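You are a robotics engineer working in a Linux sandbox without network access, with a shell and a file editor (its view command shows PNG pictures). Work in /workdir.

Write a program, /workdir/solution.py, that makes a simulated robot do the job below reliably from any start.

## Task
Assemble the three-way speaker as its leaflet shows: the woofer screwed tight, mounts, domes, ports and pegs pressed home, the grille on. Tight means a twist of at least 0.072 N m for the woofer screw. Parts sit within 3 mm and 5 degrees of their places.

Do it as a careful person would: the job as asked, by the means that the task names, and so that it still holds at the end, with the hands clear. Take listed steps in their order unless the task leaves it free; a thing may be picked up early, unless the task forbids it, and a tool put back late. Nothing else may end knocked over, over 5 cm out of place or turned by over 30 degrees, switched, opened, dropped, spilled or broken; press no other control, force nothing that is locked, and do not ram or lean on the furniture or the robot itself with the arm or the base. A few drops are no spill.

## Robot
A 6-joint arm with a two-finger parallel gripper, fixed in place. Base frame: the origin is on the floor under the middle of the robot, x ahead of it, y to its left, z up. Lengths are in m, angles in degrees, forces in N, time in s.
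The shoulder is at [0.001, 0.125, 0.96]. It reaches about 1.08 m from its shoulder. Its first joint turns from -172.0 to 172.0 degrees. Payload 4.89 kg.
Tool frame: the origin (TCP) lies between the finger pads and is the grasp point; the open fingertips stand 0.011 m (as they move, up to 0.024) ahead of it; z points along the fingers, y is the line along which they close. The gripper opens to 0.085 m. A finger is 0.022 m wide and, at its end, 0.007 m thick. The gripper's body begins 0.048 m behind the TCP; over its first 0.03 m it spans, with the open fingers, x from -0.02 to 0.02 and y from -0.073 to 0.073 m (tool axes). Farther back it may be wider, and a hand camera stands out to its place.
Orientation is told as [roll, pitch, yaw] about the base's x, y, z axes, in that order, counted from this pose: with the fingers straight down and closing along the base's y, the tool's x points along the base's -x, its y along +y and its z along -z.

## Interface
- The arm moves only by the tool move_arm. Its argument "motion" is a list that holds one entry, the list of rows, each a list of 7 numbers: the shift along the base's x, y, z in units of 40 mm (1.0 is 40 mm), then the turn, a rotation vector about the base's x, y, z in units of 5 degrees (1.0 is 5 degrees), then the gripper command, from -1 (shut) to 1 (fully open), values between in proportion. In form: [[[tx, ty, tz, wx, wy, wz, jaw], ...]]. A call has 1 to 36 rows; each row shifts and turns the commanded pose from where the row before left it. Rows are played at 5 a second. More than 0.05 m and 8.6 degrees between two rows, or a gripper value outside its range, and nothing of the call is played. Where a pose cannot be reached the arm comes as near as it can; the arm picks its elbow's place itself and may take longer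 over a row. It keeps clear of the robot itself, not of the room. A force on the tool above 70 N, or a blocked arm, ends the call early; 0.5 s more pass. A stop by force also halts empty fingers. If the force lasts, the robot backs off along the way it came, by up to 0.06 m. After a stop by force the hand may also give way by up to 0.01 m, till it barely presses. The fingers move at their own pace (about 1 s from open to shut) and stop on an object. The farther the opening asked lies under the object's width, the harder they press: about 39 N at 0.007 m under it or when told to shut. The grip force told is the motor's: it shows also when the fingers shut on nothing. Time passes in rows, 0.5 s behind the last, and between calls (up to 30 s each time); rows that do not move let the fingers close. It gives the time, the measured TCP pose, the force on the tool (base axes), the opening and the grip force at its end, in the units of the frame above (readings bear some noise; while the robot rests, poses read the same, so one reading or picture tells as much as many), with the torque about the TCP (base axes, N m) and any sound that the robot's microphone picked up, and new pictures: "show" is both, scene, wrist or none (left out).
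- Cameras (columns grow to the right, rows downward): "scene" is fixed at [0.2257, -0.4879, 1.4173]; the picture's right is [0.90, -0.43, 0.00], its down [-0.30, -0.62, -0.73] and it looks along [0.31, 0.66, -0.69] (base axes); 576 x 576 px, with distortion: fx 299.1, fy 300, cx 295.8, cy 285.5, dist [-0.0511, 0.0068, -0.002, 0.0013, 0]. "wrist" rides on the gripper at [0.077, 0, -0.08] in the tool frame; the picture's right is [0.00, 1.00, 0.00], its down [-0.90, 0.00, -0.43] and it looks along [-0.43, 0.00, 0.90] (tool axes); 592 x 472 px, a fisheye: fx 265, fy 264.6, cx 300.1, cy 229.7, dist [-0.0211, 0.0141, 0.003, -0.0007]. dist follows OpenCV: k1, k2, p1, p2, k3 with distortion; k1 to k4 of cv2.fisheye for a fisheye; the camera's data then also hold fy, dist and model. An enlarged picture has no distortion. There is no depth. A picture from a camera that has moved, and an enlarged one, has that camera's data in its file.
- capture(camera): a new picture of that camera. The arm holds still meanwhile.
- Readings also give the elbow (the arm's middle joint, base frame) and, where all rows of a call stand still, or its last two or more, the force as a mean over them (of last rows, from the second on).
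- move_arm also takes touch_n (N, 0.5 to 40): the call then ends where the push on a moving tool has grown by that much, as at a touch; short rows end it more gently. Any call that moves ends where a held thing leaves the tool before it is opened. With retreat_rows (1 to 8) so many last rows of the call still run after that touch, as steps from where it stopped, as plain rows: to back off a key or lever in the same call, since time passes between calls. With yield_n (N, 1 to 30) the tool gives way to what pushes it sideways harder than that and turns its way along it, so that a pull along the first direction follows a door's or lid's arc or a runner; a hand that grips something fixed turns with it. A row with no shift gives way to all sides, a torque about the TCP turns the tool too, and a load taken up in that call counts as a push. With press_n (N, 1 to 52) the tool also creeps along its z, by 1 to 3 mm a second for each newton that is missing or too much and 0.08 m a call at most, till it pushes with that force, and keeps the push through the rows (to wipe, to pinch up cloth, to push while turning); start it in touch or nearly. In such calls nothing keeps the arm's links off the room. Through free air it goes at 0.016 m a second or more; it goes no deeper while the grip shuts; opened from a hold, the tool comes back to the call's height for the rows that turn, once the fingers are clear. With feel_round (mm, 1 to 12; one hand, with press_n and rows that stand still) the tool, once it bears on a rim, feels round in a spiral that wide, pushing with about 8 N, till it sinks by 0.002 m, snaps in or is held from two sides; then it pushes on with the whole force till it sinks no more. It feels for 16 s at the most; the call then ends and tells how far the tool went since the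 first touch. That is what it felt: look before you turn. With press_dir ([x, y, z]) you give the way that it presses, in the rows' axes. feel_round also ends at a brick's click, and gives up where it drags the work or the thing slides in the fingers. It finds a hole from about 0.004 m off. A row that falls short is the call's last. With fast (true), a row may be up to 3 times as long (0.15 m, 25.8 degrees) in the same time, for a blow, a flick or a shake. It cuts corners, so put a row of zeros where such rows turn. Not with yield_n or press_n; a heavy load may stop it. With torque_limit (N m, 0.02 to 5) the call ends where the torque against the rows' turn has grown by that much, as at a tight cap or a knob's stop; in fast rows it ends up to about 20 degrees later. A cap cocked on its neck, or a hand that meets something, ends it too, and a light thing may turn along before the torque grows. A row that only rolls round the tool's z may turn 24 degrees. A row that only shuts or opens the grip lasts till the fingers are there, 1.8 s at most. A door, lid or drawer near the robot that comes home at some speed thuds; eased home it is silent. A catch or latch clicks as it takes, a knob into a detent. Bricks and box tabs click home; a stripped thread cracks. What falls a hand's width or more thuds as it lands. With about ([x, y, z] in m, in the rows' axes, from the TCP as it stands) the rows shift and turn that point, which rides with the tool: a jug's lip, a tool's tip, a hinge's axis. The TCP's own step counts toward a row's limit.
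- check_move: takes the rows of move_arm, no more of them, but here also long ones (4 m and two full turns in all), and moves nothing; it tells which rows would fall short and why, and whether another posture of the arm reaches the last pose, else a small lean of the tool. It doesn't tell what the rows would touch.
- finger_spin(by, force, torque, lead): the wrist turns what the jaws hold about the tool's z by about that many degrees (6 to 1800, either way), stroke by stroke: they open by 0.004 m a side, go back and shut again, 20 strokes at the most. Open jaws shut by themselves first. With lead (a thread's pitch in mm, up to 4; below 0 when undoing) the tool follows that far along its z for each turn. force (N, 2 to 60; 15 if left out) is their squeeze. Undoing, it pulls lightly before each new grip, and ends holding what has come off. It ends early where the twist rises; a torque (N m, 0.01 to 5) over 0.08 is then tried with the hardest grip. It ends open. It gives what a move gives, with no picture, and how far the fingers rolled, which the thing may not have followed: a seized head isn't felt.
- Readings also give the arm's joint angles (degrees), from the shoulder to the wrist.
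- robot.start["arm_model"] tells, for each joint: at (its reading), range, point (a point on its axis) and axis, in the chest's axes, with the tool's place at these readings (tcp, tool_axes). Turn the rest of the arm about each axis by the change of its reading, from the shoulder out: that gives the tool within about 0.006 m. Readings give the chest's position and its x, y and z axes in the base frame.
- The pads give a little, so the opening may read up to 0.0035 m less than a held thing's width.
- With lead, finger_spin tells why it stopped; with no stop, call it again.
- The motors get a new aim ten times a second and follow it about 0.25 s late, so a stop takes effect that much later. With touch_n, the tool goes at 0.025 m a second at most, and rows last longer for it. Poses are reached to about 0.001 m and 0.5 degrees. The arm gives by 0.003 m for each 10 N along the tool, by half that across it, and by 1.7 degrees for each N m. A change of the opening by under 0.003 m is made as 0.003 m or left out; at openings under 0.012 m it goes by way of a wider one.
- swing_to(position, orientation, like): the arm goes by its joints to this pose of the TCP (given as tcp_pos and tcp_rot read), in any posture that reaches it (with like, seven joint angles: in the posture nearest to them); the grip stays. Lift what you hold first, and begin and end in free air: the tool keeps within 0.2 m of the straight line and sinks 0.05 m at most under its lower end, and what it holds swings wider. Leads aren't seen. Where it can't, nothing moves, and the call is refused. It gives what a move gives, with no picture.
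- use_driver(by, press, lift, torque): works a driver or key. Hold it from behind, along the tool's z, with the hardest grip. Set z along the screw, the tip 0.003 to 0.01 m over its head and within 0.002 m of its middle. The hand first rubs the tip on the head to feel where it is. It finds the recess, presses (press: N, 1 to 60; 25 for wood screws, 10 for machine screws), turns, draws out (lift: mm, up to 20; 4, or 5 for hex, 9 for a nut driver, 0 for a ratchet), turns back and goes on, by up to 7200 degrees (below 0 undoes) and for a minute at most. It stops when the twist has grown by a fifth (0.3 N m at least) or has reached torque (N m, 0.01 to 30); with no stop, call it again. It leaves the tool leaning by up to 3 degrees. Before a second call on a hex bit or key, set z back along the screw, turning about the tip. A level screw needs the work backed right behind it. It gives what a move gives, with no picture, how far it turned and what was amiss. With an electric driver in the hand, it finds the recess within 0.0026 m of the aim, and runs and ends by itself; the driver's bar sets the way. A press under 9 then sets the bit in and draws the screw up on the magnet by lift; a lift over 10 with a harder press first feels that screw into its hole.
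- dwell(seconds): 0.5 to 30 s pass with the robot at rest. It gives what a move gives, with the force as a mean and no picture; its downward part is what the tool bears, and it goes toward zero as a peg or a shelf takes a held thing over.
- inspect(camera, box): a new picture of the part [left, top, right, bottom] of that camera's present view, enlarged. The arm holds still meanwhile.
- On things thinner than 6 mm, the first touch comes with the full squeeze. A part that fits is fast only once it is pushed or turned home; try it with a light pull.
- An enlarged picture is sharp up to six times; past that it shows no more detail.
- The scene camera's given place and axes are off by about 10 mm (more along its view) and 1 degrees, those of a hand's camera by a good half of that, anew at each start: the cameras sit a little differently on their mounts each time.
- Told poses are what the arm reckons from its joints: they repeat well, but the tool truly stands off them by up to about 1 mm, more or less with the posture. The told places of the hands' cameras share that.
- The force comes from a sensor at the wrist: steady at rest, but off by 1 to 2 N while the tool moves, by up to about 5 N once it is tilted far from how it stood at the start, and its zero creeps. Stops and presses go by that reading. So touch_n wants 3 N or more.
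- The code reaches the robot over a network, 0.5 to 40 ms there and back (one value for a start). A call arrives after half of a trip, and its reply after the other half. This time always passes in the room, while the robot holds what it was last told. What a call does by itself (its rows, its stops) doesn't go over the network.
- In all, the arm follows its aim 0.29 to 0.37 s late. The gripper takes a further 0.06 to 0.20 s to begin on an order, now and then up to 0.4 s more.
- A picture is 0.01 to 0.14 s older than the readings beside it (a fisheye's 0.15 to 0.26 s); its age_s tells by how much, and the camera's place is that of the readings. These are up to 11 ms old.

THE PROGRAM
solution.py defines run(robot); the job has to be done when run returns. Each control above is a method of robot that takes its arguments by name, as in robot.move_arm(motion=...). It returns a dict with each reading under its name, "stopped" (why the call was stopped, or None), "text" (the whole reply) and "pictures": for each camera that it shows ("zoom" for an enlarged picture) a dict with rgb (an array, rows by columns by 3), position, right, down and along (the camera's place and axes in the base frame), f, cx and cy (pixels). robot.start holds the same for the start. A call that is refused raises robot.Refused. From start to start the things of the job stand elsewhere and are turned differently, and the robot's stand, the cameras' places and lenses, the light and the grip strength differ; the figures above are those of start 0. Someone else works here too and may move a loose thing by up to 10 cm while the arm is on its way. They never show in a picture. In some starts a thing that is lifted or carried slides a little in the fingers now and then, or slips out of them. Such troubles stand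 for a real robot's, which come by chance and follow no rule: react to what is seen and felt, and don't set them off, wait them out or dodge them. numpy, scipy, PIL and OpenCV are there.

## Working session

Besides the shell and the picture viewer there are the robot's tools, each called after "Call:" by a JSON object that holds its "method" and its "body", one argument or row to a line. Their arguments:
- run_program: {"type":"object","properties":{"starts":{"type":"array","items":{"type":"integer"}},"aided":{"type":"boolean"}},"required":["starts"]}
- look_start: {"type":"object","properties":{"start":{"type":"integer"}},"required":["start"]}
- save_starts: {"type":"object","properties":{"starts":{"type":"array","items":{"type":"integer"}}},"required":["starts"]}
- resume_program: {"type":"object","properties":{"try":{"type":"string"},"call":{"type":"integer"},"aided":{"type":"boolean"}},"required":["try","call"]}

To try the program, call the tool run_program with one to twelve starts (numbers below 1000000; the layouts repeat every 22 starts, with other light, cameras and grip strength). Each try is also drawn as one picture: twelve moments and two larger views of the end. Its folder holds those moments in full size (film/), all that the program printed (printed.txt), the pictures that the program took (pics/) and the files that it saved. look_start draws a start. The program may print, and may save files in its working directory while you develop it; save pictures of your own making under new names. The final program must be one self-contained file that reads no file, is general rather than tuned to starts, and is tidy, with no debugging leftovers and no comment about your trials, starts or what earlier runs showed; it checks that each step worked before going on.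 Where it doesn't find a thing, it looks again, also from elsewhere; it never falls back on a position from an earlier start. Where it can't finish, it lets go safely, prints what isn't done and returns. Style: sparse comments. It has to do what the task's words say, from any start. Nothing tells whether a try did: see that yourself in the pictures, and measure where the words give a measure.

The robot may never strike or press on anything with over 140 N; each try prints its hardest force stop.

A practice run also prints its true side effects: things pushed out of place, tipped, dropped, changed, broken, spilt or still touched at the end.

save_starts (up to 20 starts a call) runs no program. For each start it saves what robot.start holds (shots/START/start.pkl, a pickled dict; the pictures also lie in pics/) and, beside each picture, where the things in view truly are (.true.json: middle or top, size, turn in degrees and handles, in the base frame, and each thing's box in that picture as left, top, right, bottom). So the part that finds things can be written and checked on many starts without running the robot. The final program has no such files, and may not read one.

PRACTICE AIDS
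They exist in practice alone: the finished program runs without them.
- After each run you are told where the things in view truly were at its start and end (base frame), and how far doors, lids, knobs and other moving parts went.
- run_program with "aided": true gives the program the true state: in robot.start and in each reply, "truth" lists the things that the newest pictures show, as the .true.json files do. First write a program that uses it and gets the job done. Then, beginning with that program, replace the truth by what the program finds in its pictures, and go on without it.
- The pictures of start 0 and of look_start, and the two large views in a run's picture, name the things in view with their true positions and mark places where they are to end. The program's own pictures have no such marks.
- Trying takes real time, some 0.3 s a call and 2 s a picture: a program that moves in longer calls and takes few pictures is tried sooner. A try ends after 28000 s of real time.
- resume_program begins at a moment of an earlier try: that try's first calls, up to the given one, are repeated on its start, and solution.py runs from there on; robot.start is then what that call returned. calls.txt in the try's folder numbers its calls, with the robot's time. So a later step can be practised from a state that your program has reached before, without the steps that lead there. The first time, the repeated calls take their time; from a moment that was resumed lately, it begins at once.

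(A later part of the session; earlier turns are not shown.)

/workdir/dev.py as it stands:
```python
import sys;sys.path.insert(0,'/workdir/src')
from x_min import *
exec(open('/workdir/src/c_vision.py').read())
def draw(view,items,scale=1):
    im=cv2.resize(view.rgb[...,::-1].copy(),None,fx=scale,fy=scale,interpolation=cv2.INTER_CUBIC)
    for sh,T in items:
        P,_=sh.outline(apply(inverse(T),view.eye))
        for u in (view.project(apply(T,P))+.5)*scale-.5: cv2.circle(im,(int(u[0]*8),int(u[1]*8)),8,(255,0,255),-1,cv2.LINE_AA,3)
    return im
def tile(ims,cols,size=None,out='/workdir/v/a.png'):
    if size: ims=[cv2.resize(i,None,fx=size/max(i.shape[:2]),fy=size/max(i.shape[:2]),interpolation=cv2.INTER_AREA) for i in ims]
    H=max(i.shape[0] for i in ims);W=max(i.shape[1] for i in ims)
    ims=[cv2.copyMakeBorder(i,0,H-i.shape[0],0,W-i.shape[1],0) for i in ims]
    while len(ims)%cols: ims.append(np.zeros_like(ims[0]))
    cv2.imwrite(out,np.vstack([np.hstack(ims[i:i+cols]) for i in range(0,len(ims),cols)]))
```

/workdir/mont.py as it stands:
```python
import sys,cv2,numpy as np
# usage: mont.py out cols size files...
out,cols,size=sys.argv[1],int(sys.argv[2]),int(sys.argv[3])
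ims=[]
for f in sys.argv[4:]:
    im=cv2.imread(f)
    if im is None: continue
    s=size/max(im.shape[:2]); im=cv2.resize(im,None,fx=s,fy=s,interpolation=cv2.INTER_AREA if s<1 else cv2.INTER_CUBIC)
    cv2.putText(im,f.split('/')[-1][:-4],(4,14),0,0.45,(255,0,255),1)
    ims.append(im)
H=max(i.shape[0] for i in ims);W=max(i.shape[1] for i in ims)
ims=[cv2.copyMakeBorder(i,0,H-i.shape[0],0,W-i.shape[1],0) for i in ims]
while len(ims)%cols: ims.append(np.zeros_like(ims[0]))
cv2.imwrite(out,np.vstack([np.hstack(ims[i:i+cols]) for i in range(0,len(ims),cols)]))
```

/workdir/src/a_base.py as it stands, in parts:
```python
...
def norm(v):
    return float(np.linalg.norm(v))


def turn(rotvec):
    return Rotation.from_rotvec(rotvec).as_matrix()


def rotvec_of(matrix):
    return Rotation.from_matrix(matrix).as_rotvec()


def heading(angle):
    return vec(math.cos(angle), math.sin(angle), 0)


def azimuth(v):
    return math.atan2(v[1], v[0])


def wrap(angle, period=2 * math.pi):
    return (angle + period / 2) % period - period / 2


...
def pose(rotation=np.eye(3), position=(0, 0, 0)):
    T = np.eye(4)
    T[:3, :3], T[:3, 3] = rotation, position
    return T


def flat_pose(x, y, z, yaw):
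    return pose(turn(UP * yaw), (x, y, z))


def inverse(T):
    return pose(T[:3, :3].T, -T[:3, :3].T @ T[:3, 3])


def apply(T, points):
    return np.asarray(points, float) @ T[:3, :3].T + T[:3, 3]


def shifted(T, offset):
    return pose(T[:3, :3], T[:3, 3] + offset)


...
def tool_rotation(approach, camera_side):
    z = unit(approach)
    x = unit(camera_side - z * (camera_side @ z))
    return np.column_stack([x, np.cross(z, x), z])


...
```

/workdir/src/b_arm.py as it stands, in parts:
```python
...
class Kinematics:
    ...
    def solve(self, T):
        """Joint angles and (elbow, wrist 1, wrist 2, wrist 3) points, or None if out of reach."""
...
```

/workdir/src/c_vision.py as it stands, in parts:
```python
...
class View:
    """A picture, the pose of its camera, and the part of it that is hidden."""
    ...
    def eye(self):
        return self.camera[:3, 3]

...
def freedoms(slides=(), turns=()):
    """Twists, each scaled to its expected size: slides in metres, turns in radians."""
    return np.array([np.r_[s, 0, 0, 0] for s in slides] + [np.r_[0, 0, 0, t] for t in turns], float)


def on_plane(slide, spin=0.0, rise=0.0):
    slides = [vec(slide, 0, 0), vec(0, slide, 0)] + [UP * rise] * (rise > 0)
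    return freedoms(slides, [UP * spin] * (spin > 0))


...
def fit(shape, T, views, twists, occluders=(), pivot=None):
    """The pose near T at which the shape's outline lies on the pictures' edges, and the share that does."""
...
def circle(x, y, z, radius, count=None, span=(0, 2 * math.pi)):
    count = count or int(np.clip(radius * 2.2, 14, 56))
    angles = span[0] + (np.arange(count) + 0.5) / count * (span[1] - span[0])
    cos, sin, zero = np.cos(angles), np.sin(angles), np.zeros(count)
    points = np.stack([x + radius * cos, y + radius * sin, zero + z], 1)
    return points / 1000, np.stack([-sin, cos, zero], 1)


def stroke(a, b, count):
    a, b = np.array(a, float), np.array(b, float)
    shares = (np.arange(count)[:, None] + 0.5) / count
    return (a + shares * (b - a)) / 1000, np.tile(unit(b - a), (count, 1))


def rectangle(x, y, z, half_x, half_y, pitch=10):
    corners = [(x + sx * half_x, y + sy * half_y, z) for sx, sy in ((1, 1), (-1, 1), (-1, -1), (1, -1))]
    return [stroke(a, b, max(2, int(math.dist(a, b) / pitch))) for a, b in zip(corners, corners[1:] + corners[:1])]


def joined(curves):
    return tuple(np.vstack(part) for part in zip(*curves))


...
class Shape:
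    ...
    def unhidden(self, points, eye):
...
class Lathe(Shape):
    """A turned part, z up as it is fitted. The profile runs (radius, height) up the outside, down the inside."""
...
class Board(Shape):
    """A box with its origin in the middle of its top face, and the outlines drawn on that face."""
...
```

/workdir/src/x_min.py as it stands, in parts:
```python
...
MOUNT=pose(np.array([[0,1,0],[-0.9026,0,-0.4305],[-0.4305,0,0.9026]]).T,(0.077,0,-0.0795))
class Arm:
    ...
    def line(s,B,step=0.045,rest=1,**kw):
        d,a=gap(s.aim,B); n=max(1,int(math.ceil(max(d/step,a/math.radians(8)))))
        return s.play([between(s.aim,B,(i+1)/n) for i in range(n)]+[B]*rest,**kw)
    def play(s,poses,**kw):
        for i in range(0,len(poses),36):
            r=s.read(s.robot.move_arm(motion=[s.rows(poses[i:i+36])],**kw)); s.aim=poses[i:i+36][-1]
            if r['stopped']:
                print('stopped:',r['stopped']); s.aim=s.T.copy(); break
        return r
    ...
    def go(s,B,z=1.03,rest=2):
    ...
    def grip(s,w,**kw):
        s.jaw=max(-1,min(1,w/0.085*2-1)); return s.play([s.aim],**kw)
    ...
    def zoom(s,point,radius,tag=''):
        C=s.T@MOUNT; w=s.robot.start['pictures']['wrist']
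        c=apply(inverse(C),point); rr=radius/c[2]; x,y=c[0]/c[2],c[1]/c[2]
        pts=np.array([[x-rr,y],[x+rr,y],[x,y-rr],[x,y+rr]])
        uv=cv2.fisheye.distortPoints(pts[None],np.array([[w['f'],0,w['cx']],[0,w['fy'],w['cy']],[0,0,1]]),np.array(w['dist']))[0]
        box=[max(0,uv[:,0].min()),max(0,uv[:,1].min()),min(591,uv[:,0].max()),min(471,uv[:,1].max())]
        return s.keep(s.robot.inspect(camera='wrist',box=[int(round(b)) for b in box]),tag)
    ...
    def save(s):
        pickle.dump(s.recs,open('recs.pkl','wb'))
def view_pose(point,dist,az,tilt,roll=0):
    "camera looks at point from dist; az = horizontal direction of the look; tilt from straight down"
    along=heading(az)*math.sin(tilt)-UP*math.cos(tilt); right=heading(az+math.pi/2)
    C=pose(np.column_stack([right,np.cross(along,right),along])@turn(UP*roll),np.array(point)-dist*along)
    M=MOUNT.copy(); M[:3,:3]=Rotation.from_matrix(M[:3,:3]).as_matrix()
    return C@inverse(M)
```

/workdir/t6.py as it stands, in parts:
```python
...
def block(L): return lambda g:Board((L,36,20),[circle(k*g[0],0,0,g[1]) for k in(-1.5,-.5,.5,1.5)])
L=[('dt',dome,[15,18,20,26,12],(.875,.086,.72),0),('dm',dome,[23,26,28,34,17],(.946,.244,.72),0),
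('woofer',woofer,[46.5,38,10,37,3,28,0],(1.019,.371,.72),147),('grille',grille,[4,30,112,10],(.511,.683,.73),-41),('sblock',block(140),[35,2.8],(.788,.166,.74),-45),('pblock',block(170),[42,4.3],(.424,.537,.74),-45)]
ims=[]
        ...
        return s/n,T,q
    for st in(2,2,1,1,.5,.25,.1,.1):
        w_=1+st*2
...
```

View /workdir/v/a.png

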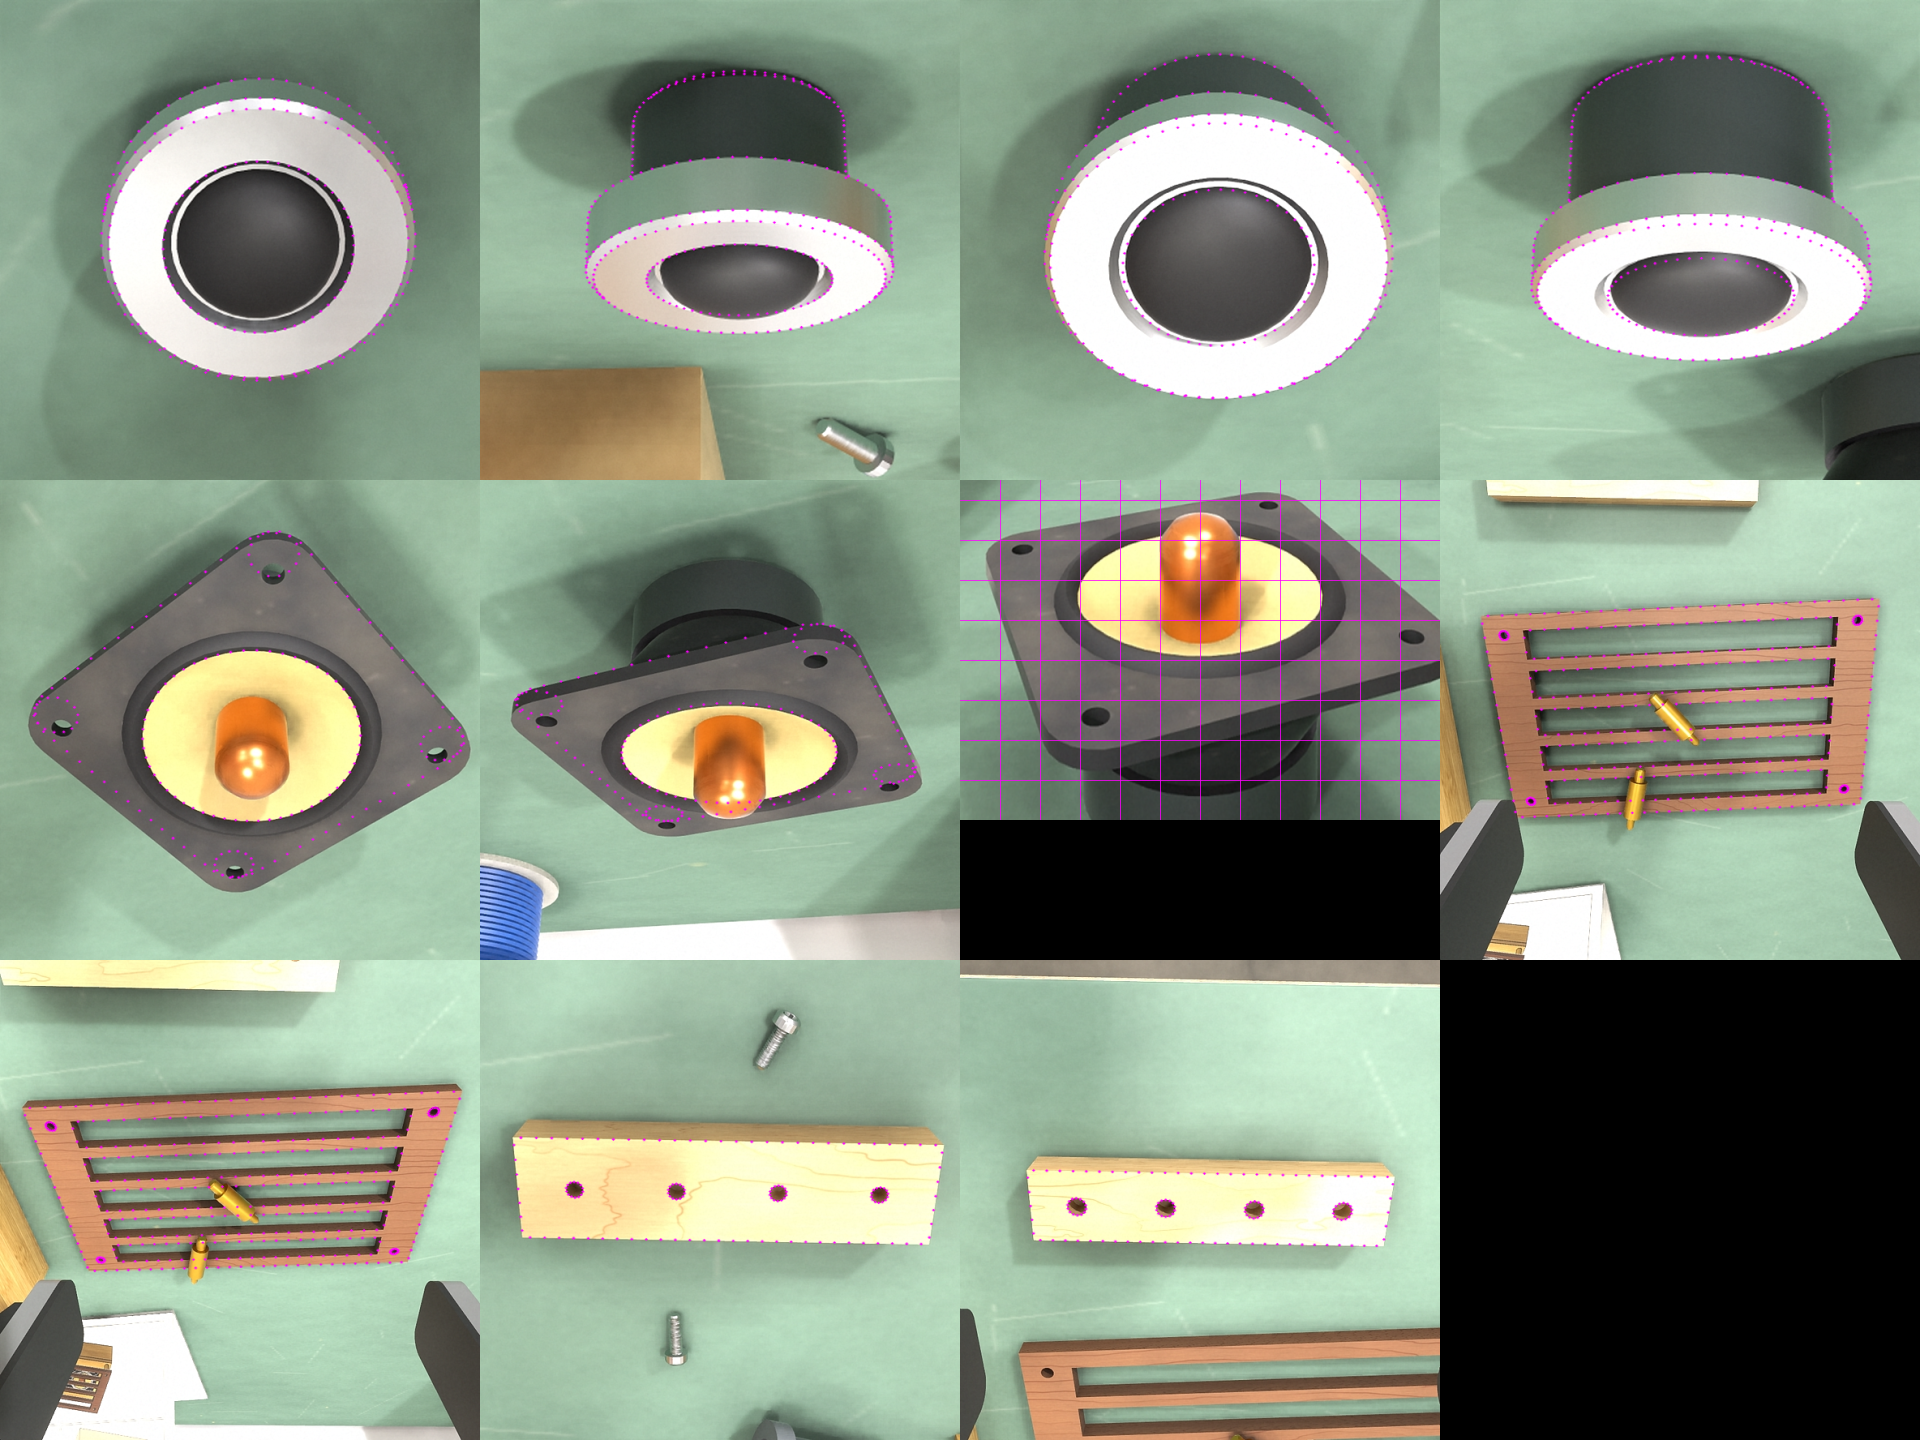

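```bash
cd /workdir && sed -i "s/\[46.5,38,10,37,3,28,0\]/[46.5,47,10,37,3,30.2,1]/; s/for st in(2,2,1,1,.5,.25,.1,.1)/for st in(.5,.5,.25,.1,.1)/; s/\[23,26,28,34,17\]/[22.5,26,28,34,17]/;s/\[15,18,20,26,12\]/[14.5,16,20,24,12]/" t6.py && python3 t6.py && cat > src/d_parts.py <<'E'


def cup(body, flange, bore, height):
    return Lathe((0, 0), (body - 1, 0), (body, 1), (body, height - 6), (flange, height - 6), (flange, height),
                 (bore, height), (bore, 3), (0, 3))


def dome(body, flange, recess, height):
    return Lathe((0, 0), (body - 1, 0), (body, 1), (body, height - 8), (flange, height - 8), (flange, height - 1),
                 (flange - 1, height), (recess, height), (recess - 1.5, height - 1.5), (0, height - 1.5))


CORNERS = [(1, 1), (-1, 1), (-1, -1), (1, -1)]


class Woofer(Shape):
    HALF, ROUND, SEAT, FACE, HOLES = 46.5, 10, 43, 47, 37
    middle, radius, width, height = vec(0, 0, 0.035), 0.065, 0.093, 0.066

    def __init__(self):
        self.body = Lathe((0, 0), (30, 0), (30, 20), (37, self.SEAT), (30, self.SEAT), (10, 38), (10, 57),
                          (8.7, 61.5), (5, 65), (0, 66))
        curves = [circle(sx * self.HOLES, sy * self.HOLES, self.FACE, 2.9) for sx, sy in CORNERS]
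        curves.append(circle(0, 0, self.FACE + 1, 30.2))
        straight = self.HALF - self.ROUND
        for quarter in range(4):
            R = turn(UP * quarter * math.pi / 2)
            for points, tangents in (stroke((self.HALF, -straight, self.FACE), (self.HALF, straight, self.FACE), 18),
                                     circle(straight, straight, self.FACE, self.ROUND, 6, (0, math.pi / 2))):
                curves.append((points @ R.T, tangents @ R.T))
        self.curves = joined(curves)

    def distance(self, points):
        flat = np.maximum(np.abs(points[..., :2]) - (self.HALF - self.ROUND) / 1000, 0)
        across = np.linalg.norm(flat, axis=-1) - self.ROUND / 1000
        across = np.maximum(across, 0.030 - np.linalg.norm(points[..., :2], axis=-1))
        along = np.abs(points[..., 2] - (self.SEAT + self.FACE) / 2000) - (self.FACE - self.SEAT) / 2000
        frame = np.hypot(np.maximum(across, 0), np.maximum(along, 0)) + np.minimum(np.maximum(across, along), 0)
        return np.minimum(frame, self.body.distance(points))

    def outline(self, eye):
        keep = self.unhidden(self.curves[0], eye)
        return self.curves[0][keep], self.curves[1][keep]


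PEG_HOLES = [(126 * sx, 66 * sy) for sx, sy in CORNERS]
SCREW_HOLES = [(-62 + 37 * sx, 37 * sy) for sx, sy in CORNERS]
PORT_HOLES = [(68, 49), (68, -49)]
CABINET_HOLES = ([(x, y, 4.1) for x, y in PEG_HOLES] + [(x, y, 2.5) for x, y in SCREW_HOLES]
                 + [(x, y, 13.1) for x, y in PORT_HOLES] + [(-62, 0, 38.2), (24, 0, 26.1), (100, 0, 18.1)])

SHAPES = {
    "cabinet": Board((280, 160, 76), [circle(x, y, 0, r) for x, y, r in CABINET_HOLES]),
    "grille": Board((280, 160, 10), [circle(x, y, 0, 3.3) for x, y in PEG_HOLES]
                    + [side for k in range(-2, 3) for side in rectangle(0, 29.3 * k, 0, 112, 10.3)]),
    "screw block": Board((140, 36, 20), [circle(34 * k, 0, 0, 2.8) for k in (-1.5, -0.5, 0.5, 1.5)]),
    "peg block": Board((170, 36, 20), [circle(42 * k, 0, 0, 4.4) for k in (-1.5, -0.5, 0.5, 1.5)]),
    "woofer": Woofer(),
    "screw": Lathe((0, 0), (1.8, 0), (2.4, 0.6), (2.4, 16), (4.5, 16), (4.5, 18.7), (3.3, 19.9), (0, 19.9)),
    "midrange mount": cup(26, 30, 23, 40),
    "tweeter mount": cup(18, 22, 15, 30),
    "midrange dome": dome(22.5, 28, 17, 34),
    "tweeter dome": dome(14.5, 20, 12, 24),
    "port": Lathe((10, 0), (12, 0), (13, 1), (13, 45), (17.5, 45), (17.5, 53), (10, 53)),
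    "peg": Lathe((0, 0), (3.1, 0), (3.9, 0.8), (3.9, 10), (6.9, 10), (6.9, 40), (2.9, 40), (2.9, 48), (1.2, 51),
                 (0, 51)),
}
E
cat >> dev.py <<'E'
exec(open('/workdir/src/d_parts.py').read())
MOUNT[:3,:3]=Rotation.from_matrix(MOUNT[:3,:3]).as_matrix(); MOUNT[2,3]=-0.0794
class X(Arm):
    "experiment arm with a known calibration"
    def __init__(s,robot,E=None):
        s.bias=np.zeros(3); Arm.__init__(s,robot); s.E=pickle.load(open('/workdir/E1.pkl','rb')) if E is None else E
        s.n=0; s.look(apply(s.T,(0,0,.1)),.1); s.read(robot.start); s.aim=s.T.copy(); w=robot.start['grip_width']; s.jaw=1. if w>.084 else (-1 if robot.start['grasp_force']>10 else w/.085*2-1)
    def read(s,r):
        Arm.read(s,r)
        if 'tcp_pos' in r: s.T=shifted(s.T,s.bias)
        return r
    def look(s,point,radius,tag=''):
        v=View(s.zoom(vec(*point),radius,tag),s.E); v.tool=v.told@inverse(MOUNT)
        s.n+=1; d=(v.tool[:3,3]-s.T[:3,3])/s.n; s.bias+=d; s.T=v.tool.copy(); return v
    def show(s,v,items,name):
        cv2.imwrite(name+'.png',draw(v,items))
    def say(s,tag):
        r=s.last; print(tag,'|',r['stopped'],'| p',s.T[:3,3],'err',((s.T[:3,3]-s.aim[:3,3])*1000).round(2),'F',r['ft_force'],r.get('mean force',''),'M',r['moment'],'w',r['grip_width'],r['grasp_force'],{k:v for k,v in r.items() if k not in('stopped','time','tcp_pos','tcp_rot','ft_force','mean force','moment','grip_width','grasp_force','joint angles','elbow','chest position','chest axes','text','pictures','truth') and not k.startswith('joints allow')})
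def ahead(w):
    "fingertip ahead of the TCP"
    a=np.arcsin((w/2-0.0035+0.0)/0.0572*1.0) ; return 0.024-0.0572*(1-np.cos(a))*0.013/(0.0572*(1-np.cos(np.arcsin(0.039/0.0572))))
def tilted(az,tilt,flip=False):
    "fingers point along heading az by tilt; camera on the upper side unless flip"
    z=heading(az)*math.sin(tilt)-UP*math.cos(tilt); x=heading(az)*math.cos(tilt)+UP*math.sin(tilt)
    return tool_rotation(z,-x if flip else x)
E
cat > solution.py <<'E'
import sys
sys.path.insert(0,'/workdir')
from dev import *
def run(robot):
    a=X(robot)
    cab=flat_pose(.7513,.4734,.7959,math.radians(137)+.0059); W=flat_pose(1.0187,.3714,.72,math.radians(147)); sh=SHAPES['woofer']
    # fingertip reach against the opening, by touching the table
    P=vec(.47,.43,.77); a.go(pose(tilted(.8,0,True),P),z=.95)
    for w in(.085,.06,.04,.02,.012,0):
        a.grip(w); a.line(pose(a.aim[:3,:3],vec(P[0],P[1],.72+ahead(w)+.004)))
        a.line(shifted(a.aim,-UP*.012),step=.001,touch_n=3); robot.dwell(seconds=.5); a.read(robot.dwell(seconds=.5)); a.say(f'touch {w} {ahead(w):.4f}'); a.line(pose(a.aim[:3,:3],P))
    R=tilted(.5,math.radians(36)); a.grip(.045)
    tip=W[:3,3]+UP*.055+R[:,2]*.007; G=pose(R,tip-R[:,2]*ahead(.02))
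    print(a.kin.solve(G))
    a.go(shifted(G,-R[:,2]*.03+UP*.05),z=.98); v=a.look(W[:3,3]+UP*.045,.07); W,q=fit(sh,W,[v],on_plane(.002,.03)); print(W[:3,3],azimuth(W[:3,0]),q); a.show(v,[(sh,W)],'w0')
    tip=W[:3,3]+UP*.055+R[:,2]*.007; G=pose(R,tip-R[:,2]*ahead(.02))
    a.line(G,step=.005,touch_n=5); a.say('at'); a.grip(0); a.say('grip')
    held=inverse(a.T)@W
    a.line(shifted(G,-heading(.5)*.02+UP*.03),step=.02,rest=2); a.say('lift')
    def inhand(held,name):
        v=a.look(apply(a.T@held,(0,0,.047)),.07); T=a.T@held
        T2,q=fit(sh,T,[v],freedoms(np.eye(3)*.001,np.eye(3)*.02)); a.show(v,[(sh,T2)],name); h=inverse(a.T)@T2
        print('inhand',q,(h[:3,3]-held[:3,3])*1000,np.degrees(rotvec_of(h[:3,:3]@held[:3,:3].T))); return h
    held=inhand(held,'w1')
    slot=cab@flat_pose(-.062,0,-.043,0)
    opts=[slot@flat_pose(0,0,.05,k*math.pi/2) for k in range(4)]
    H=min(opts,key=lambda o:abs(wrap(azimuth((o@inverse(held))[:3,2])-.5)))
    a.line(shifted(a.aim,-heading(.5)*.03+UP*.07),rest=0); a.line(H@inverse(held),step=.03,rest=2); a.say('hover')
    held=inhand(held,'w2')
    for dz in(0,-.02,-.04,-.046):
        a.line(shifted(H,UP*dz)@inverse(held),step=.005,touch_n=6); a.say(f'dz {dz}')
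    held=inhand(held,'w3')
    a.line(shifted(a.aim,-UP*.008),step=.001,touch_n=6); a.say('down'); held=inhand(held,'w4'); print(inverse(slot)@a.T@held)
    a.grip(.04); a.say('open'); a.line(shifted(a.aim,UP*.06)); a.grip(.085)
    a.go(view_pose(slot[:3,3]+UP*.047,.22,.6,.25),z=.9); v=a.look(slot[:3,3]+UP*.047,.065)
    T,q=fit(sh,shifted(H,-UP*.05),[v],on_plane(.001,.02,.001)); print(q,inverse(slot)@T); a.show(v,[(sh,T)],'w5')
    a.save()
E
```

```text
dt [14.6  16.1  20.   24.25 12.15] [0.8746 0.0859 0.72  ] [0. 0. 1.] 0.89 0.53 2.4691314697265625
dm [22.6  25.55 28.1  33.75 17.7 ] [0.9456 0.2447 0.72  ] [0. 0. 1.] 0.83 0.53 2.665804147720337
woofer [47.2  47.65 11.45 37.25  2.75 30.3   0.3 ] [1.0189 0.3716 0.72  ] [0. 0. 1.] 0.89 0.69 1.9419138431549072
grille [  3.25  29.35 111.85  10.25] [0.5106 0.6831 0.73  ] [0. 0. 1.] 0.96 0.79 1.0156307220458984
sblock [34.1  2.8] [0.788  0.1663 0.74  ] [0. 0. 1.] 0.99 0.78 0.10398626327514648
pblock [42.1  4.4] [0.4238 0.5374 0.74  ] [0. 0. 1.] 1.0 0.77 0.10217165946960449
```

Call:
{"method": "run_program", "body": {
  "starts": [1]
}}

```text
start 1: the program crashed; ended at 81 s after 61 calls; force stops 0; side effects: none; picture: runs/007_start1/film.png
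truly, at the start (base frame, m): three-way cabinet middle [0.752, 0.473, 0.758], turned 137.0 degrees; square woofer middle [1.019, 0.371, 0.753], turned 147.0 degrees; slatted grille middle [0.511, 0.683, 0.725], turned -41.0 degrees; midrange mount middle [0.548, 0.387, 0.74], turned 99.0 degrees; dome midrange middle [0.946, 0.244, 0.739], turned -128.0 degrees; tweeter mount middle [0.663, 0.355, 0.735], turned -49.0 degrees; dome tweeter middle [0.875, 0.086, 0.734], turned -113.0 degrees; bass port middle [0.619, 0.242, 0.736], turned 142.0 degrees; bass port middle [0.848, 0.285, 0.736], turned 117.0 degrees; grille peg middle [0.516, 0.679, 0.737], turned -155.0 degrees; grille peg middle [0.584, 0.704, 0.737], turned -146.0 degrees; grille peg middle [0.615, 0.392, 0.727], turned -149.0 degrees; grille peg middle [0.651, 0.291, 0.727], turned 68.0 degrees; screw block middle [0.788, 0.166, 0.73], turned -45.0 degrees
truly, at the end (base frame, m): three-way cabinet middle [0.752, 0.473, 0.758], turned 137.0 degrees; square woofer middle [0.843, 0.406, 0.829], turned 142.0 degrees; slatted grille middle [0.511, 0.683, 0.725], turned -41.0 degrees; woofer screw middle [0.977, 0.188, 0.723], turned -41.0 degrees; woofer screw middle [0.935, 0.03, 0.723], turned -42.0 degrees; midrange mount middle [0.548, 0.387, 0.74], turned 99.0 degrees; dome midrange middle [0.946, 0.244, 0.739], turned -128.0 degrees; tweeter mount middle [0.663, 0.355, 0.735], turned -49.0 degrees; dome tweeter middle [0.875, 0.086, 0.734], turned -113.0 degrees; bass port middle [0.619, 0.242, 0.736], turned 142.0 degrees; bass port middle [0.848, 0.285, 0.736], turned 117.0 degrees; grille peg middle [0.516, 0.679, 0.737], turned -155.0 degrees; grille peg middle [0.584, 0.704, 0.737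], turned -146.0 degrees; grille peg middle [0.615, 0.392, 0.727], turned -149.0 degrees; grille peg middle [0.651, 0.291, 0.727], turned 68.0 degrees; screw block middle [0.788, 0.166, 0.73], turned -45.0 degrees
: "the force on the tool changed by as much as was asked; the commanded pose now lies on the row's line, as far along as the tool got"}
stopped: stopped in row 3: the force on the tool changed by as much as was asked; the commanded pose now lies on the row's line, as far along as the tool got
dz -0.046 | stopped in row 3: the force on the tool changed by as much as was asked; the commanded pose now lies on the row's line, as far along as the tool got | p [0.8318 0.4025 0.866 ] err [0. 0. 0.] F [-1.8, -0.7, -2.4]  M [0.22, -0.05, 0.1] w 0.02 26.8 {'stopped in row 3': "the force on the tool changed by as much as was asked; the commanded pose now lies on the row's line, as far along as the tool got"}
inhand 0.4855769230769231 [-0.1481 -0.025  -0.1388] [ 0.0493 -0.2009 -0.0201]
stopped: stopped in row 6: the force on the tool changed by as much as was asked; the commanded pose now lies on the row's line, as far along as the tool got
down | stopped in row 6: the force on the tool changed by as much as was asked; the commanded pose now lies on the row's line, as far along as the tool got | p [0.832  0.4023 0.866 ] err [0. 0. 0.] F [-1.0, -0.7, -1.5]  M [0.24, -0.12, 0.08] w 0.02 26.9 {'stopped in row 6': "the force on the tool changed by as much as was asked; the commanded pose now lies on the row's line, as far along as the tool got"}
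inhand 0.4807692307692308 [-0.0866 -0.0155 -0.0672] [ 0.0356 -0.134   0.007 ]
[[ 0.997  -0.0765  0.0096 -0.0509]
 [ 0.0764  0.9971  0.0041 -0.0126]
 [-0.0099 -0.0033  0.9999  0.0444]
 [ 0.      0.      0.      1.    ]]
open | None | p [0.832  0.4024 0.866 ] err [ 0.02  0.1  -0.  ] F [-1.4, -1.1, 0.1] [-1.31, -1.08, -0.39] M [0.18, -0.15, 0.09] w 0.0403 0.1 {}
Traceback (most recent call last):
  File "solution.py", line 35, in run
    a.go(view_pose(slot[:3,3]+UP*.047,.22,.6,.25),z=.9); v=a.look(slot[:3,3]+UP*.047,.065)
    ~~~~^^^^^^^^^^^^^^^^^^^^^^^^^^^^^^^^^^^^^^^^^^^^^^^
  File "/workdir/src/x_min.py", line 44, in go
    s.joint(up(B),rest=rest if gap(B,up(B))[0]<1e-4 else 0)
    ~~~~~~~^^^^^^^^^^^^^^^^^^^^^^^^^^^^^^^^^^^^^^^^^^^^^^^^
  File "/workdir/src/x_min.py", line 28, in joint
    qa,qb=s.kin.solve(s.aim)[0],s.kin.solve(B)[0]
          ~~~~~~~~~~~~~~~~~~^^^
TypeError: 'NoneType' object is not subscriptable
```

```bash
cd /workdir && sed -i "s/and not k.startswith('joints allow')/and not k.startswith(('joints allow','stopped in'))/; s/print(tag,'|',r\['stopped'\],/print(tag,'|',(r['stopped'] or '')[:45],/" dev.py && sed -i "s/print('stopped:',r\['stopped'\]); //" src/x_min.py && grep -v '^stopped:' runs/007_start1/printed.txt | sed 's/the force on the tool changed by as much as was asked; the commanded pose now lies on the row.s line, as far along as the tool got/TOUCH/g' | cut -c1-330 | head -24; R=runs/007_start1; python3 mont.py v/a.png 4 440 $R/w?.png
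```

```text
touch 0.085 0.0110 | None | p [0.4698 0.4302 0.7312] err [0.  0.  0.1] F [0.0, 0.2, 0.2] [0.16, 0.38, 0.11] M [-0.04, -0.01, 0.01] w 0.0851 0.0 {}
touch 0.06 0.0185 | None | p [0.4703 0.4303 0.739 ] err [0.  0.  0.1] F [0.8, 0.5, 0.6] [0.73, 0.44, 0.32] M [-0.07, 0.09, 0.03] w 0.0605 0.0 {}
touch 0.04 0.0219 | None | p [0.4695 0.4298 0.7427] err [0.1 0.  0. ] F [-0.2, -0.1, 0.1] [0.05, 0.06, 0.39] M [0.01, -0.03, 0.01] w 0.0403 0.0 {}
touch 0.02 0.0237 | None | p [0.4704 0.4299 0.7443] err [0. 0. 0.] F [0.1, 0.6, 0.4] [0.09, 0.52, 0.33] M [-0.1, 0.02, 0.0] w 0.0203 0.1 {}
touch 0.012 0.0240 | None | p [0.47   0.4299 0.7445] err [0. 0. 0.] F [0.2, 0.7, 0.2] [0.35, 0.36, 0.15] M [-0.11, 0.03, 0.02] w 0.0125 0.0 {}
touch 0 0.0239 | None | p [0.4702 0.4303 0.7441] err [0. 0. 0.] F [0.4, 0.0, 0.4] [0.36, 0.03, 0.31] M [-0.01, 0.06, 0.02] w 0.0 19.3 {}
(array([0.1937, 1.346 , 0.5559, 2.5077, 1.3926, 2.8911]), array([[0.4666, 0.0798, 1.0548],
       [0.8304, 0.1511, 0.9273],
       [0.8046, 0.2827, 0.9273],
       [0.8853, 0.2985, 0.9843]]))
[1.0182 0.3713 0.72  ] 2.5694479359349267 0.47596153846153844
at | None | p [1.0085 0.3666 0.7887] err [-1.07 -0.08  0.21] F [-0.7, -1.5, 1.0]  M [0.2, -0.01, 0.14] w 0.0451 0.2 {}
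grip | None | p [1.0088 0.3664 0.79  ] err [-0.77 -0.28  1.51] F [-1.3, -0.7, 3.4] [-1.25, -1.03, 2.5] M [0.19, -0.04, 0.11] w 0.02 26.9 {}
lift | None | p [0.9909 0.356  0.8183] err [-1.11 -1.09 -0.19] F [-1.0, -1.4, -3.8] [-1.42, -1.4, -3.71] M [0.18, -0.04, 0.1] w 0.02 27.4 {}
inhand 0.4855769230769231 [ 0.7577 -0.1149 -0.7728] [ 0.1529  0.0295 -0.1294]
hover | None | p [0.8374 0.4003 0.8766] err [ 50.69 -27.75   4.79] F [-1.2, -1.1, -3.5]  M [0.15, -0.05, 0.1] w 0.02 26.5 {'out of reach, approached as far as the arm can': 'row 6 (row 6: joint 6 at its end (1 is at the shoulder); short by 0.03 m and 3.0 degrees)'}
inhand 0.4807692307692308 [ 0.0618  0.0295 -0.0402] [-0.0259  0.0354  0.0147]
dz 0 | None | p [0.8375 0.4002 0.8768] err [ 50.77 -27.89   5.06] F [-1.2, -1.3, -3.6]  M [0.19, -0.06, 0.11] w 0.02 26.9 {}
dz -0.02 | stopped in row 6: TOUCH | p [0.8373 0.4001 0.866 ] err [0. 0. 0.] F [-1.1, -1.6, -1.6]  M [0.23, -0.06, 0.12] w 0.02 27.1 {'stopped in row 6': "TOUCH"}
dz -0.04 | stopped in row 4: TOUCH | p [0.8333 0.402  0.866 ] err [0. 0. 0.] F [-1.5, -0.8, -1.9]  M [0.22, 0.0, 0.11] w 0.02 27.2 {'out of reach, approached as far as the arm can': 'row 4 (row 4: joint 6 at its end (1 is at the shoulder); short by 0.006 m and 1.0 degrees)', 'stopped in row 4': "TOUCH"}
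dz -0.046 | stopped in row 3: TOUCH | p [0.8318 0.4025 0.866 ] err [0. 0. 0.] F [-1.8, -0.7, -2.4]  M [0.22, -0.05, 0.1] w 0.02 26.8 {'stopped in row 3': "TOUCH"}
inhand 0.4855769230769231 [-0.1481 -0.025  -0.1388] [ 0.0493 -0.2009 -0.0201]
down | stopped in row 6: TOUCH | p [0.832  0.4023 0.866 ] err [0. 0. 0.] F [-1.0, -0.7, -1.5]  M [0.24, -0.12, 0.08] w 0.02 26.9 {'stopped in row 6': "TOUCH"}
inhand 0.4807692307692308 [-0.0866 -0.0155 -0.0672] [ 0.0356 -0.134   0.007 ]
```

View /workdir/v/a.png

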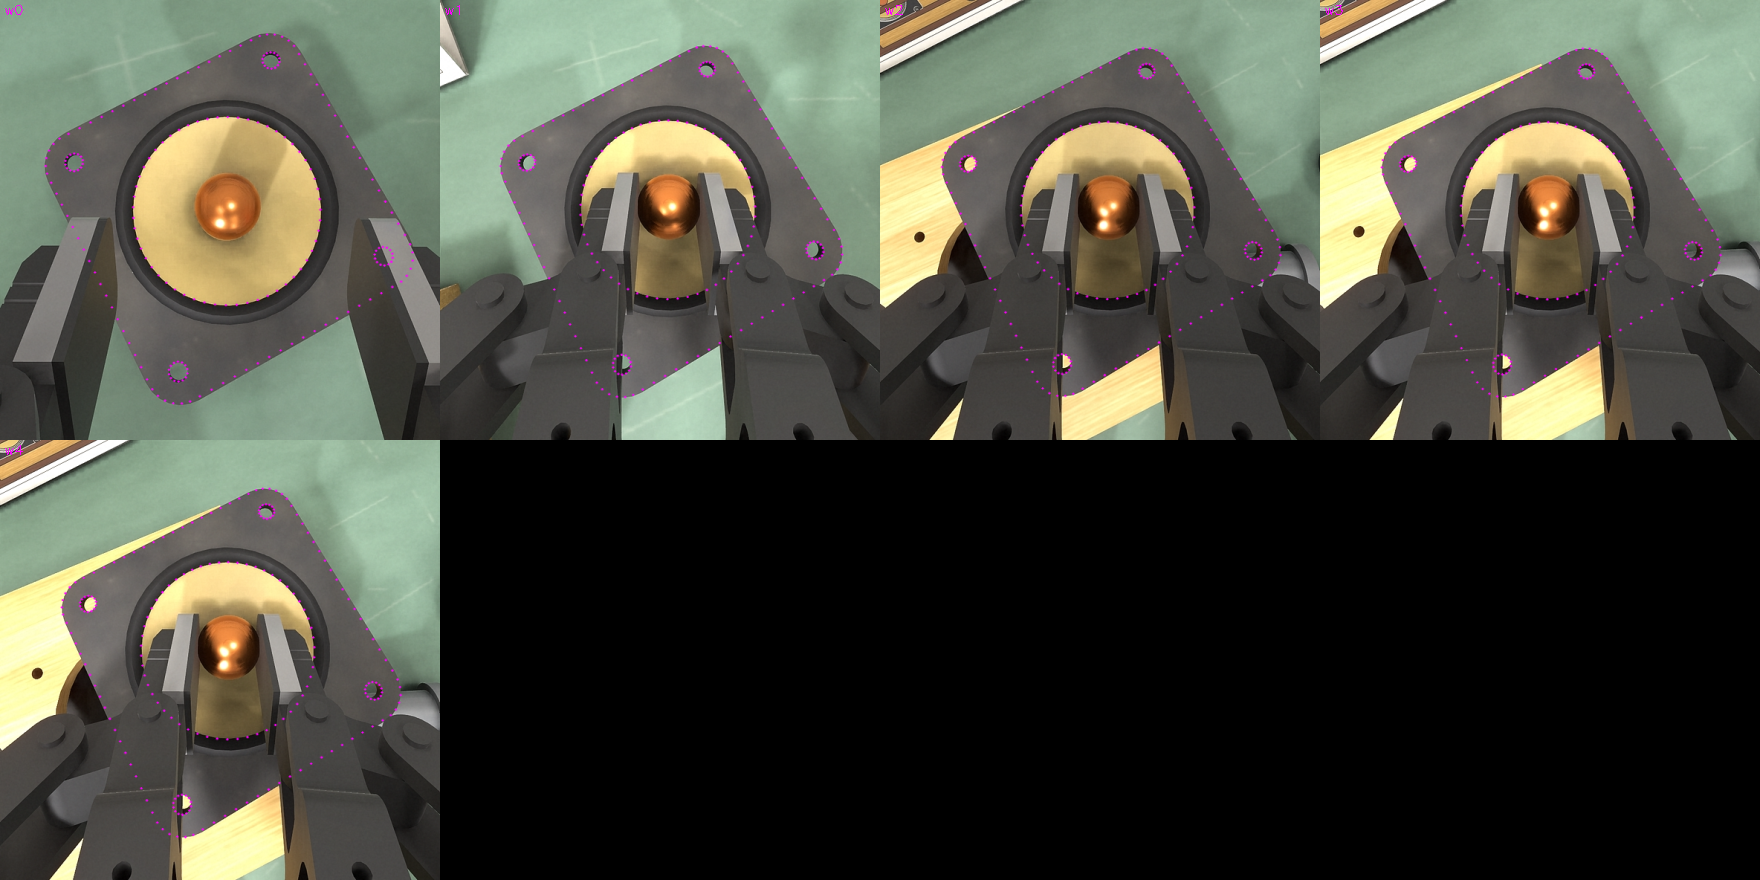

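```bash
cd /workdir && sed -i 's/HALF, ROUND, SEAT, FACE, HOLES = 46.5, 10, 43, 47, 37/HALF, ROUND, SEAT, FACE, HOLES = 47, 11, 43.5, 47.5, 37/; s/self.FACE, 2.9)/self.FACE, 2.75)/; s/self.FACE + 1, 30.2/self.FACE + 0.3, 30.2/' src/d_parts.py && cat >> dev.py <<'E'
def ahead(w): return float(np.interp(w,[0,.012,.02,.04,.06,.085],[.0241,.0244,.0242,.0225,.0189,.0111]))
CAB=flat_pose(.7513,.4734,.7959,math.radians(137)+.0059)
def inhand(a,sh,held,name,rad,at,tw=None):
    v=a.look(apply(a.T@held,(0,0,at)),rad); T=a.T@held
    if tw is None: tw=freedoms([a.T[:3,0]*.001,a.T[:3,1]*.0004,a.T[:3,2]*.001],[a.T[:3,1]*.06,np.cross(a.T[:3,1],T[:3,2])*.015])
    T2,q=fit(sh,T,[v],tw); a.show(v,[(sh,T2)],name); h=inverse(a.T)@T2
    print('inhand',name,round(q,2),((h[:3,3]-held[:3,3])*1000).round(2),np.degrees(rotvec_of(h[:3,:3]@held[:3,:3].T)).round(2)); return h
def rel(A,B):
    D=inverse(A)@B; return (D[:3,3]*1000).round(2),np.degrees(rotvec_of(D[:3,:3])).round(2)
def settle(a,B,n=2):
    a.line(B,step=.01,rest=2)
    for i in range(n):
        d=B[:3,3]-a.T[:3,3]
        if norm(d)>.0003: a.line(shifted(a.aim,d),rest=2)
E
cat > solution.py <<'E'
import sys
sys.path.insert(0,'/workdir')
from dev import *
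def run(robot):
    a=X(robot)
    cab=CAB; W=flat_pose(1.0187,.3714,.72,math.radians(147)); sh=SHAPES['woofer']
    R=tilted(.6,math.radians(38)); a.grip(.045)
    tip=W[:3,3]+UP*.055+R[:,2]*.007; G=pose(R,tip-R[:,2]*ahead(.02))
    a.go(shifted(G,-R[:,2]*.03+UP*.05),z=.98)
    a.line(G,step=.005,touch_n=5); a.say('at'); a.grip(0); a.say('grip')
    held=inverse(a.T)@W
    a.line(shifted(G,-heading(.5)*.02+UP*.03),step=.02,rest=2); a.say('lift')
    tw=freedoms(np.eye(3)*.001,np.eye(3)*.02)
    held=inhand(a,sh,held,'w1',.07,.047,tw)
    slot=cab@flat_pose(-.062,0,-.0435,0)
    opts=[slot@flat_pose(0,0,.05,k*math.pi/2) for k in range(4)]
    H=min([o for o in opts if a.kin.solve(o@inverse(held))],key=lambda o:abs(wrap(azimuth((o@inverse(held))[:3,2])-.5)))
    a.line(shifted(a.aim,-heading(.5)*.03+UP*.07),rest=0); a.go(H@inverse(held),z=.93); a.say('hover')
    held=inhand(a,sh,held,'w2',.07,.047,tw)
    for dz in(0,-.02,-.04,-.046):
        a.line(shifted(H,UP*dz)@inverse(held),step=.005,touch_n=6); a.say(f'dz {dz}')
    held=inhand(a,sh,held,'w3',.07,.047,tw); print(rel(shifted(H,-UP*.05),a.T@held))
    a.line(shifted(a.aim,-UP*.008),step=.001,touch_n=8); a.say('down'); held=inhand(a,sh,held,'w4',.07,.047,tw); print(rel(shifted(H,-UP*.05),a.T@held))
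    a.grip(.04); a.say('open'); a.line(shifted(a.aim,UP*.06)); a.grip(.085)
    vs=[]
    for az,t in((.6,.25),(1.5,.5),(-.3,.5)):
        a.go(view_pose(slot[:3,3]+UP*.047,.2,az,t),z=.9); vs.append(a.look(slot[:3,3]+UP*.047,.065,'wf'))
    T,q=fit(sh,shifted(H,-UP*.05),vs,on_plane(.001,.02,.001)); print(q,rel(shifted(H,-UP*.05),T)); a.show(vs[0],[(sh,T)],'w5')
    a.save()
E
```

```text
(no output)
```

Call:
{"method": "run_program", "body": {
  "starts": [1]
}}

```text
start 1: the program crashed; ended at 36 s after 24 calls; force stops 0; side effects: none; picture: runs/008_start1/film.png
truly, at the start (base frame, m): three-way cabinet middle [0.752, 0.473, 0.758], turned 137.0 degrees; square woofer middle [1.019, 0.371, 0.753], turned 147.0 degrees; slatted grille middle [0.511, 0.683, 0.725], turned -41.0 degrees; midrange mount middle [0.548, 0.387, 0.74], turned 99.0 degrees; dome midrange middle [0.946, 0.244, 0.739], turned -128.0 degrees; tweeter mount middle [0.663, 0.355, 0.735], turned -49.0 degrees; dome tweeter middle [0.875, 0.086, 0.734], turned -113.0 degrees; bass port middle [0.619, 0.242, 0.736], turned 142.0 degrees; bass port middle [0.848, 0.285, 0.736], turned 117.0 degrees; grille peg middle [0.516, 0.679, 0.737], turned -155.0 degrees; grille peg middle [0.584, 0.704, 0.737], turned -146.0 degrees; grille peg middle [0.615, 0.392, 0.727], turned -149.0 degrees; grille peg middle [0.651, 0.291, 0.727], turned 68.0 degrees; screw block middle [0.788, 0.166, 0.73], turned -45.0 degrees
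truly, at the end (base frame, m): three-way cabinet middle [0.752, 0.473, 0.758], turned 137.0 degrees; square woofer middle [1.028, 0.44, 0.753], turned 151.0 degrees; slatted grille middle [0.511, 0.683, 0.725], turned -41.0 degrees; midrange mount middle [0.548, 0.387, 0.74], turned 99.0 degrees; dome midrange middle [0.946, 0.244, 0.739], turned -128.0 degrees; tweeter mount middle [0.663, 0.355, 0.735], turned -49.0 degrees; dome tweeter middle [0.875, 0.086, 0.734], turned -113.0 degrees; bass port middle [0.619, 0.242, 0.736], turned 142.0 degrees; bass port middle [0.848, 0.285, 0.736], turned 117.0 degrees; grille peg middle [0.516, 0.679, 0.737], turned -155.0 degrees; grille peg middle [0.584, 0.704, 0.737], turned -146.0 degrees; grille peg middle [0.615, 0.392, 0.727], turned -149.0 degrees; grille peg middle [0.651, 0.291, 0.727], turned 68.0 degrees; leaflet middle [0.895, 0.7, 0.853], turned -36.0 degrees; screw block middle [0.788, 0.166, 0.73], turned -45.0 degrees; electric cross screwdriver middle [1.026, 0.142, 0.879], turned 38.0 degrees
at |  | p [1.0106 0.3659 0.7888] err [0.59 0.49 0.2 ] F [-1.1, -1.2, 0.4]  M [0.15, -0.1, 0.07] w 0.0451 0.0 {}
grip |  | p [1.0106 0.3659 0.7889] err [0.59 0.49 0.3 ] F [-1.1, -1.0, 0.5] [-0.98, -1.26, 0.29] M [0.13, -0.09, 0.06] w 0.0 21.2 {}
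lift |  | p [0.9932 0.3568 0.8189] err [0.74 0.98 0.3 ] F [-1.0, -1.2, 0.4] [-1.29, -1.39, 0.69] M [0.19, -0.09, 0.08] w 0.0 21.1 {}
inhand w1 0.02 [-0.19  0.52 -0.22] [ 0.08 -0.07 -0.13]
hover |  | p [0.8006 0.4231 0.8712] err [ 0.19  0.71 -0.01] F [0.1, -1.1, 0.4] [0.65, -1.37, 0.05] M [0.08, -0.05, -0.02] w 0.0 20.8 {}
inhand w2 0.16 [-1.67  0.93 -1.15] [ 0.45  0.18 -0.41]
dz 0 |  | p [0.7991 0.4245 0.8713] err [0.69 0.55 0.02] F [0.1, -1.7, 0.4]  M [0.16, -0.05, -0.05] w 0.0 20.8 {}
dz -0.02 |  | p [0.7981 0.4241 0.8507] err [-0.31  0.15 -0.58] F [-0.2, -1.5, 0.7]  M [0.1, -0.1, -0.06] w 0.0 20.6 {}
dz -0.04 |  | p [0.7988 0.4246 0.8313] err [0.39 0.65 0.02] F [-0.1, -1.4, 0.7]  M [0.09, -0.09, -0.04] w 0.0 20.9 {}
dz -0.046 |  | p [0.799  0.4246 0.8253] err [0.59 0.65 0.02] F [0.5, -2.0, 0.4]  M [0.19, -0.02, -0.01] w 0.0 20.9 {}
inhand w3 0.19 [ 0.89  1.09 -0.65] [ 0.32  0.12 -0.04]
(array([-1.86,  0.28,  5.15]), array([-0.4 , -0.09,  0.28]))
down |  | p [0.7992 0.4243 0.8176] err [0.82 0.35 0.23] F [0.0, -1.1, 0.1]  M [0.09, -0.06, -0.02] w 0.0 20.9 {}
inhand w4 0.14 [ 0.39  1.55 -0.97] [-0.12  0.1   0.28]
(array([-3.25,  1.11, -1.94]), array([-0.52, -0.11, -0.02]))
open |  | p [0.7992 0.4243 0.8175] err [0.8  0.34 0.17] F [0.0, -1.1, 0.1] [-0.03, -1.18, 0.12] M [0.09, -0.07, -0.02] w 0.04 0.1 {}
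Traceback (most recent call last):
  File "solution.py", line 27, in run
    a.go(view_pose(slot[:3,3]+UP*.047,.2,az,t),z=.9); vs.append(a.look(slot[:3,3]+UP*.047,.065,'wf'))
    ~~~~^^^^^^^^^^^^^^^^^^^^^^^^^^^^^^^^^^^^^^^^^^^^
  File "/workdir/src/x_min.py", line 44, in go
    s.joint(up(B),rest=rest if gap(B,up(B))[0]<1e-4 else 0)
    ~~~~~~~^^^^^^^^^^^^^^^^^^^^^^^^^^^^^^^^^^^^^^^^^^^^^^^^
  File "/workdir/src/x_min.py", line 28, in joint
    qa,qb=s.kin.solve(s.aim)[0],s.kin.solve(B)[0]
                                ~~~~~~~~~~~~~~^^^
TypeError: 'NoneType' object is not subscriptable
```

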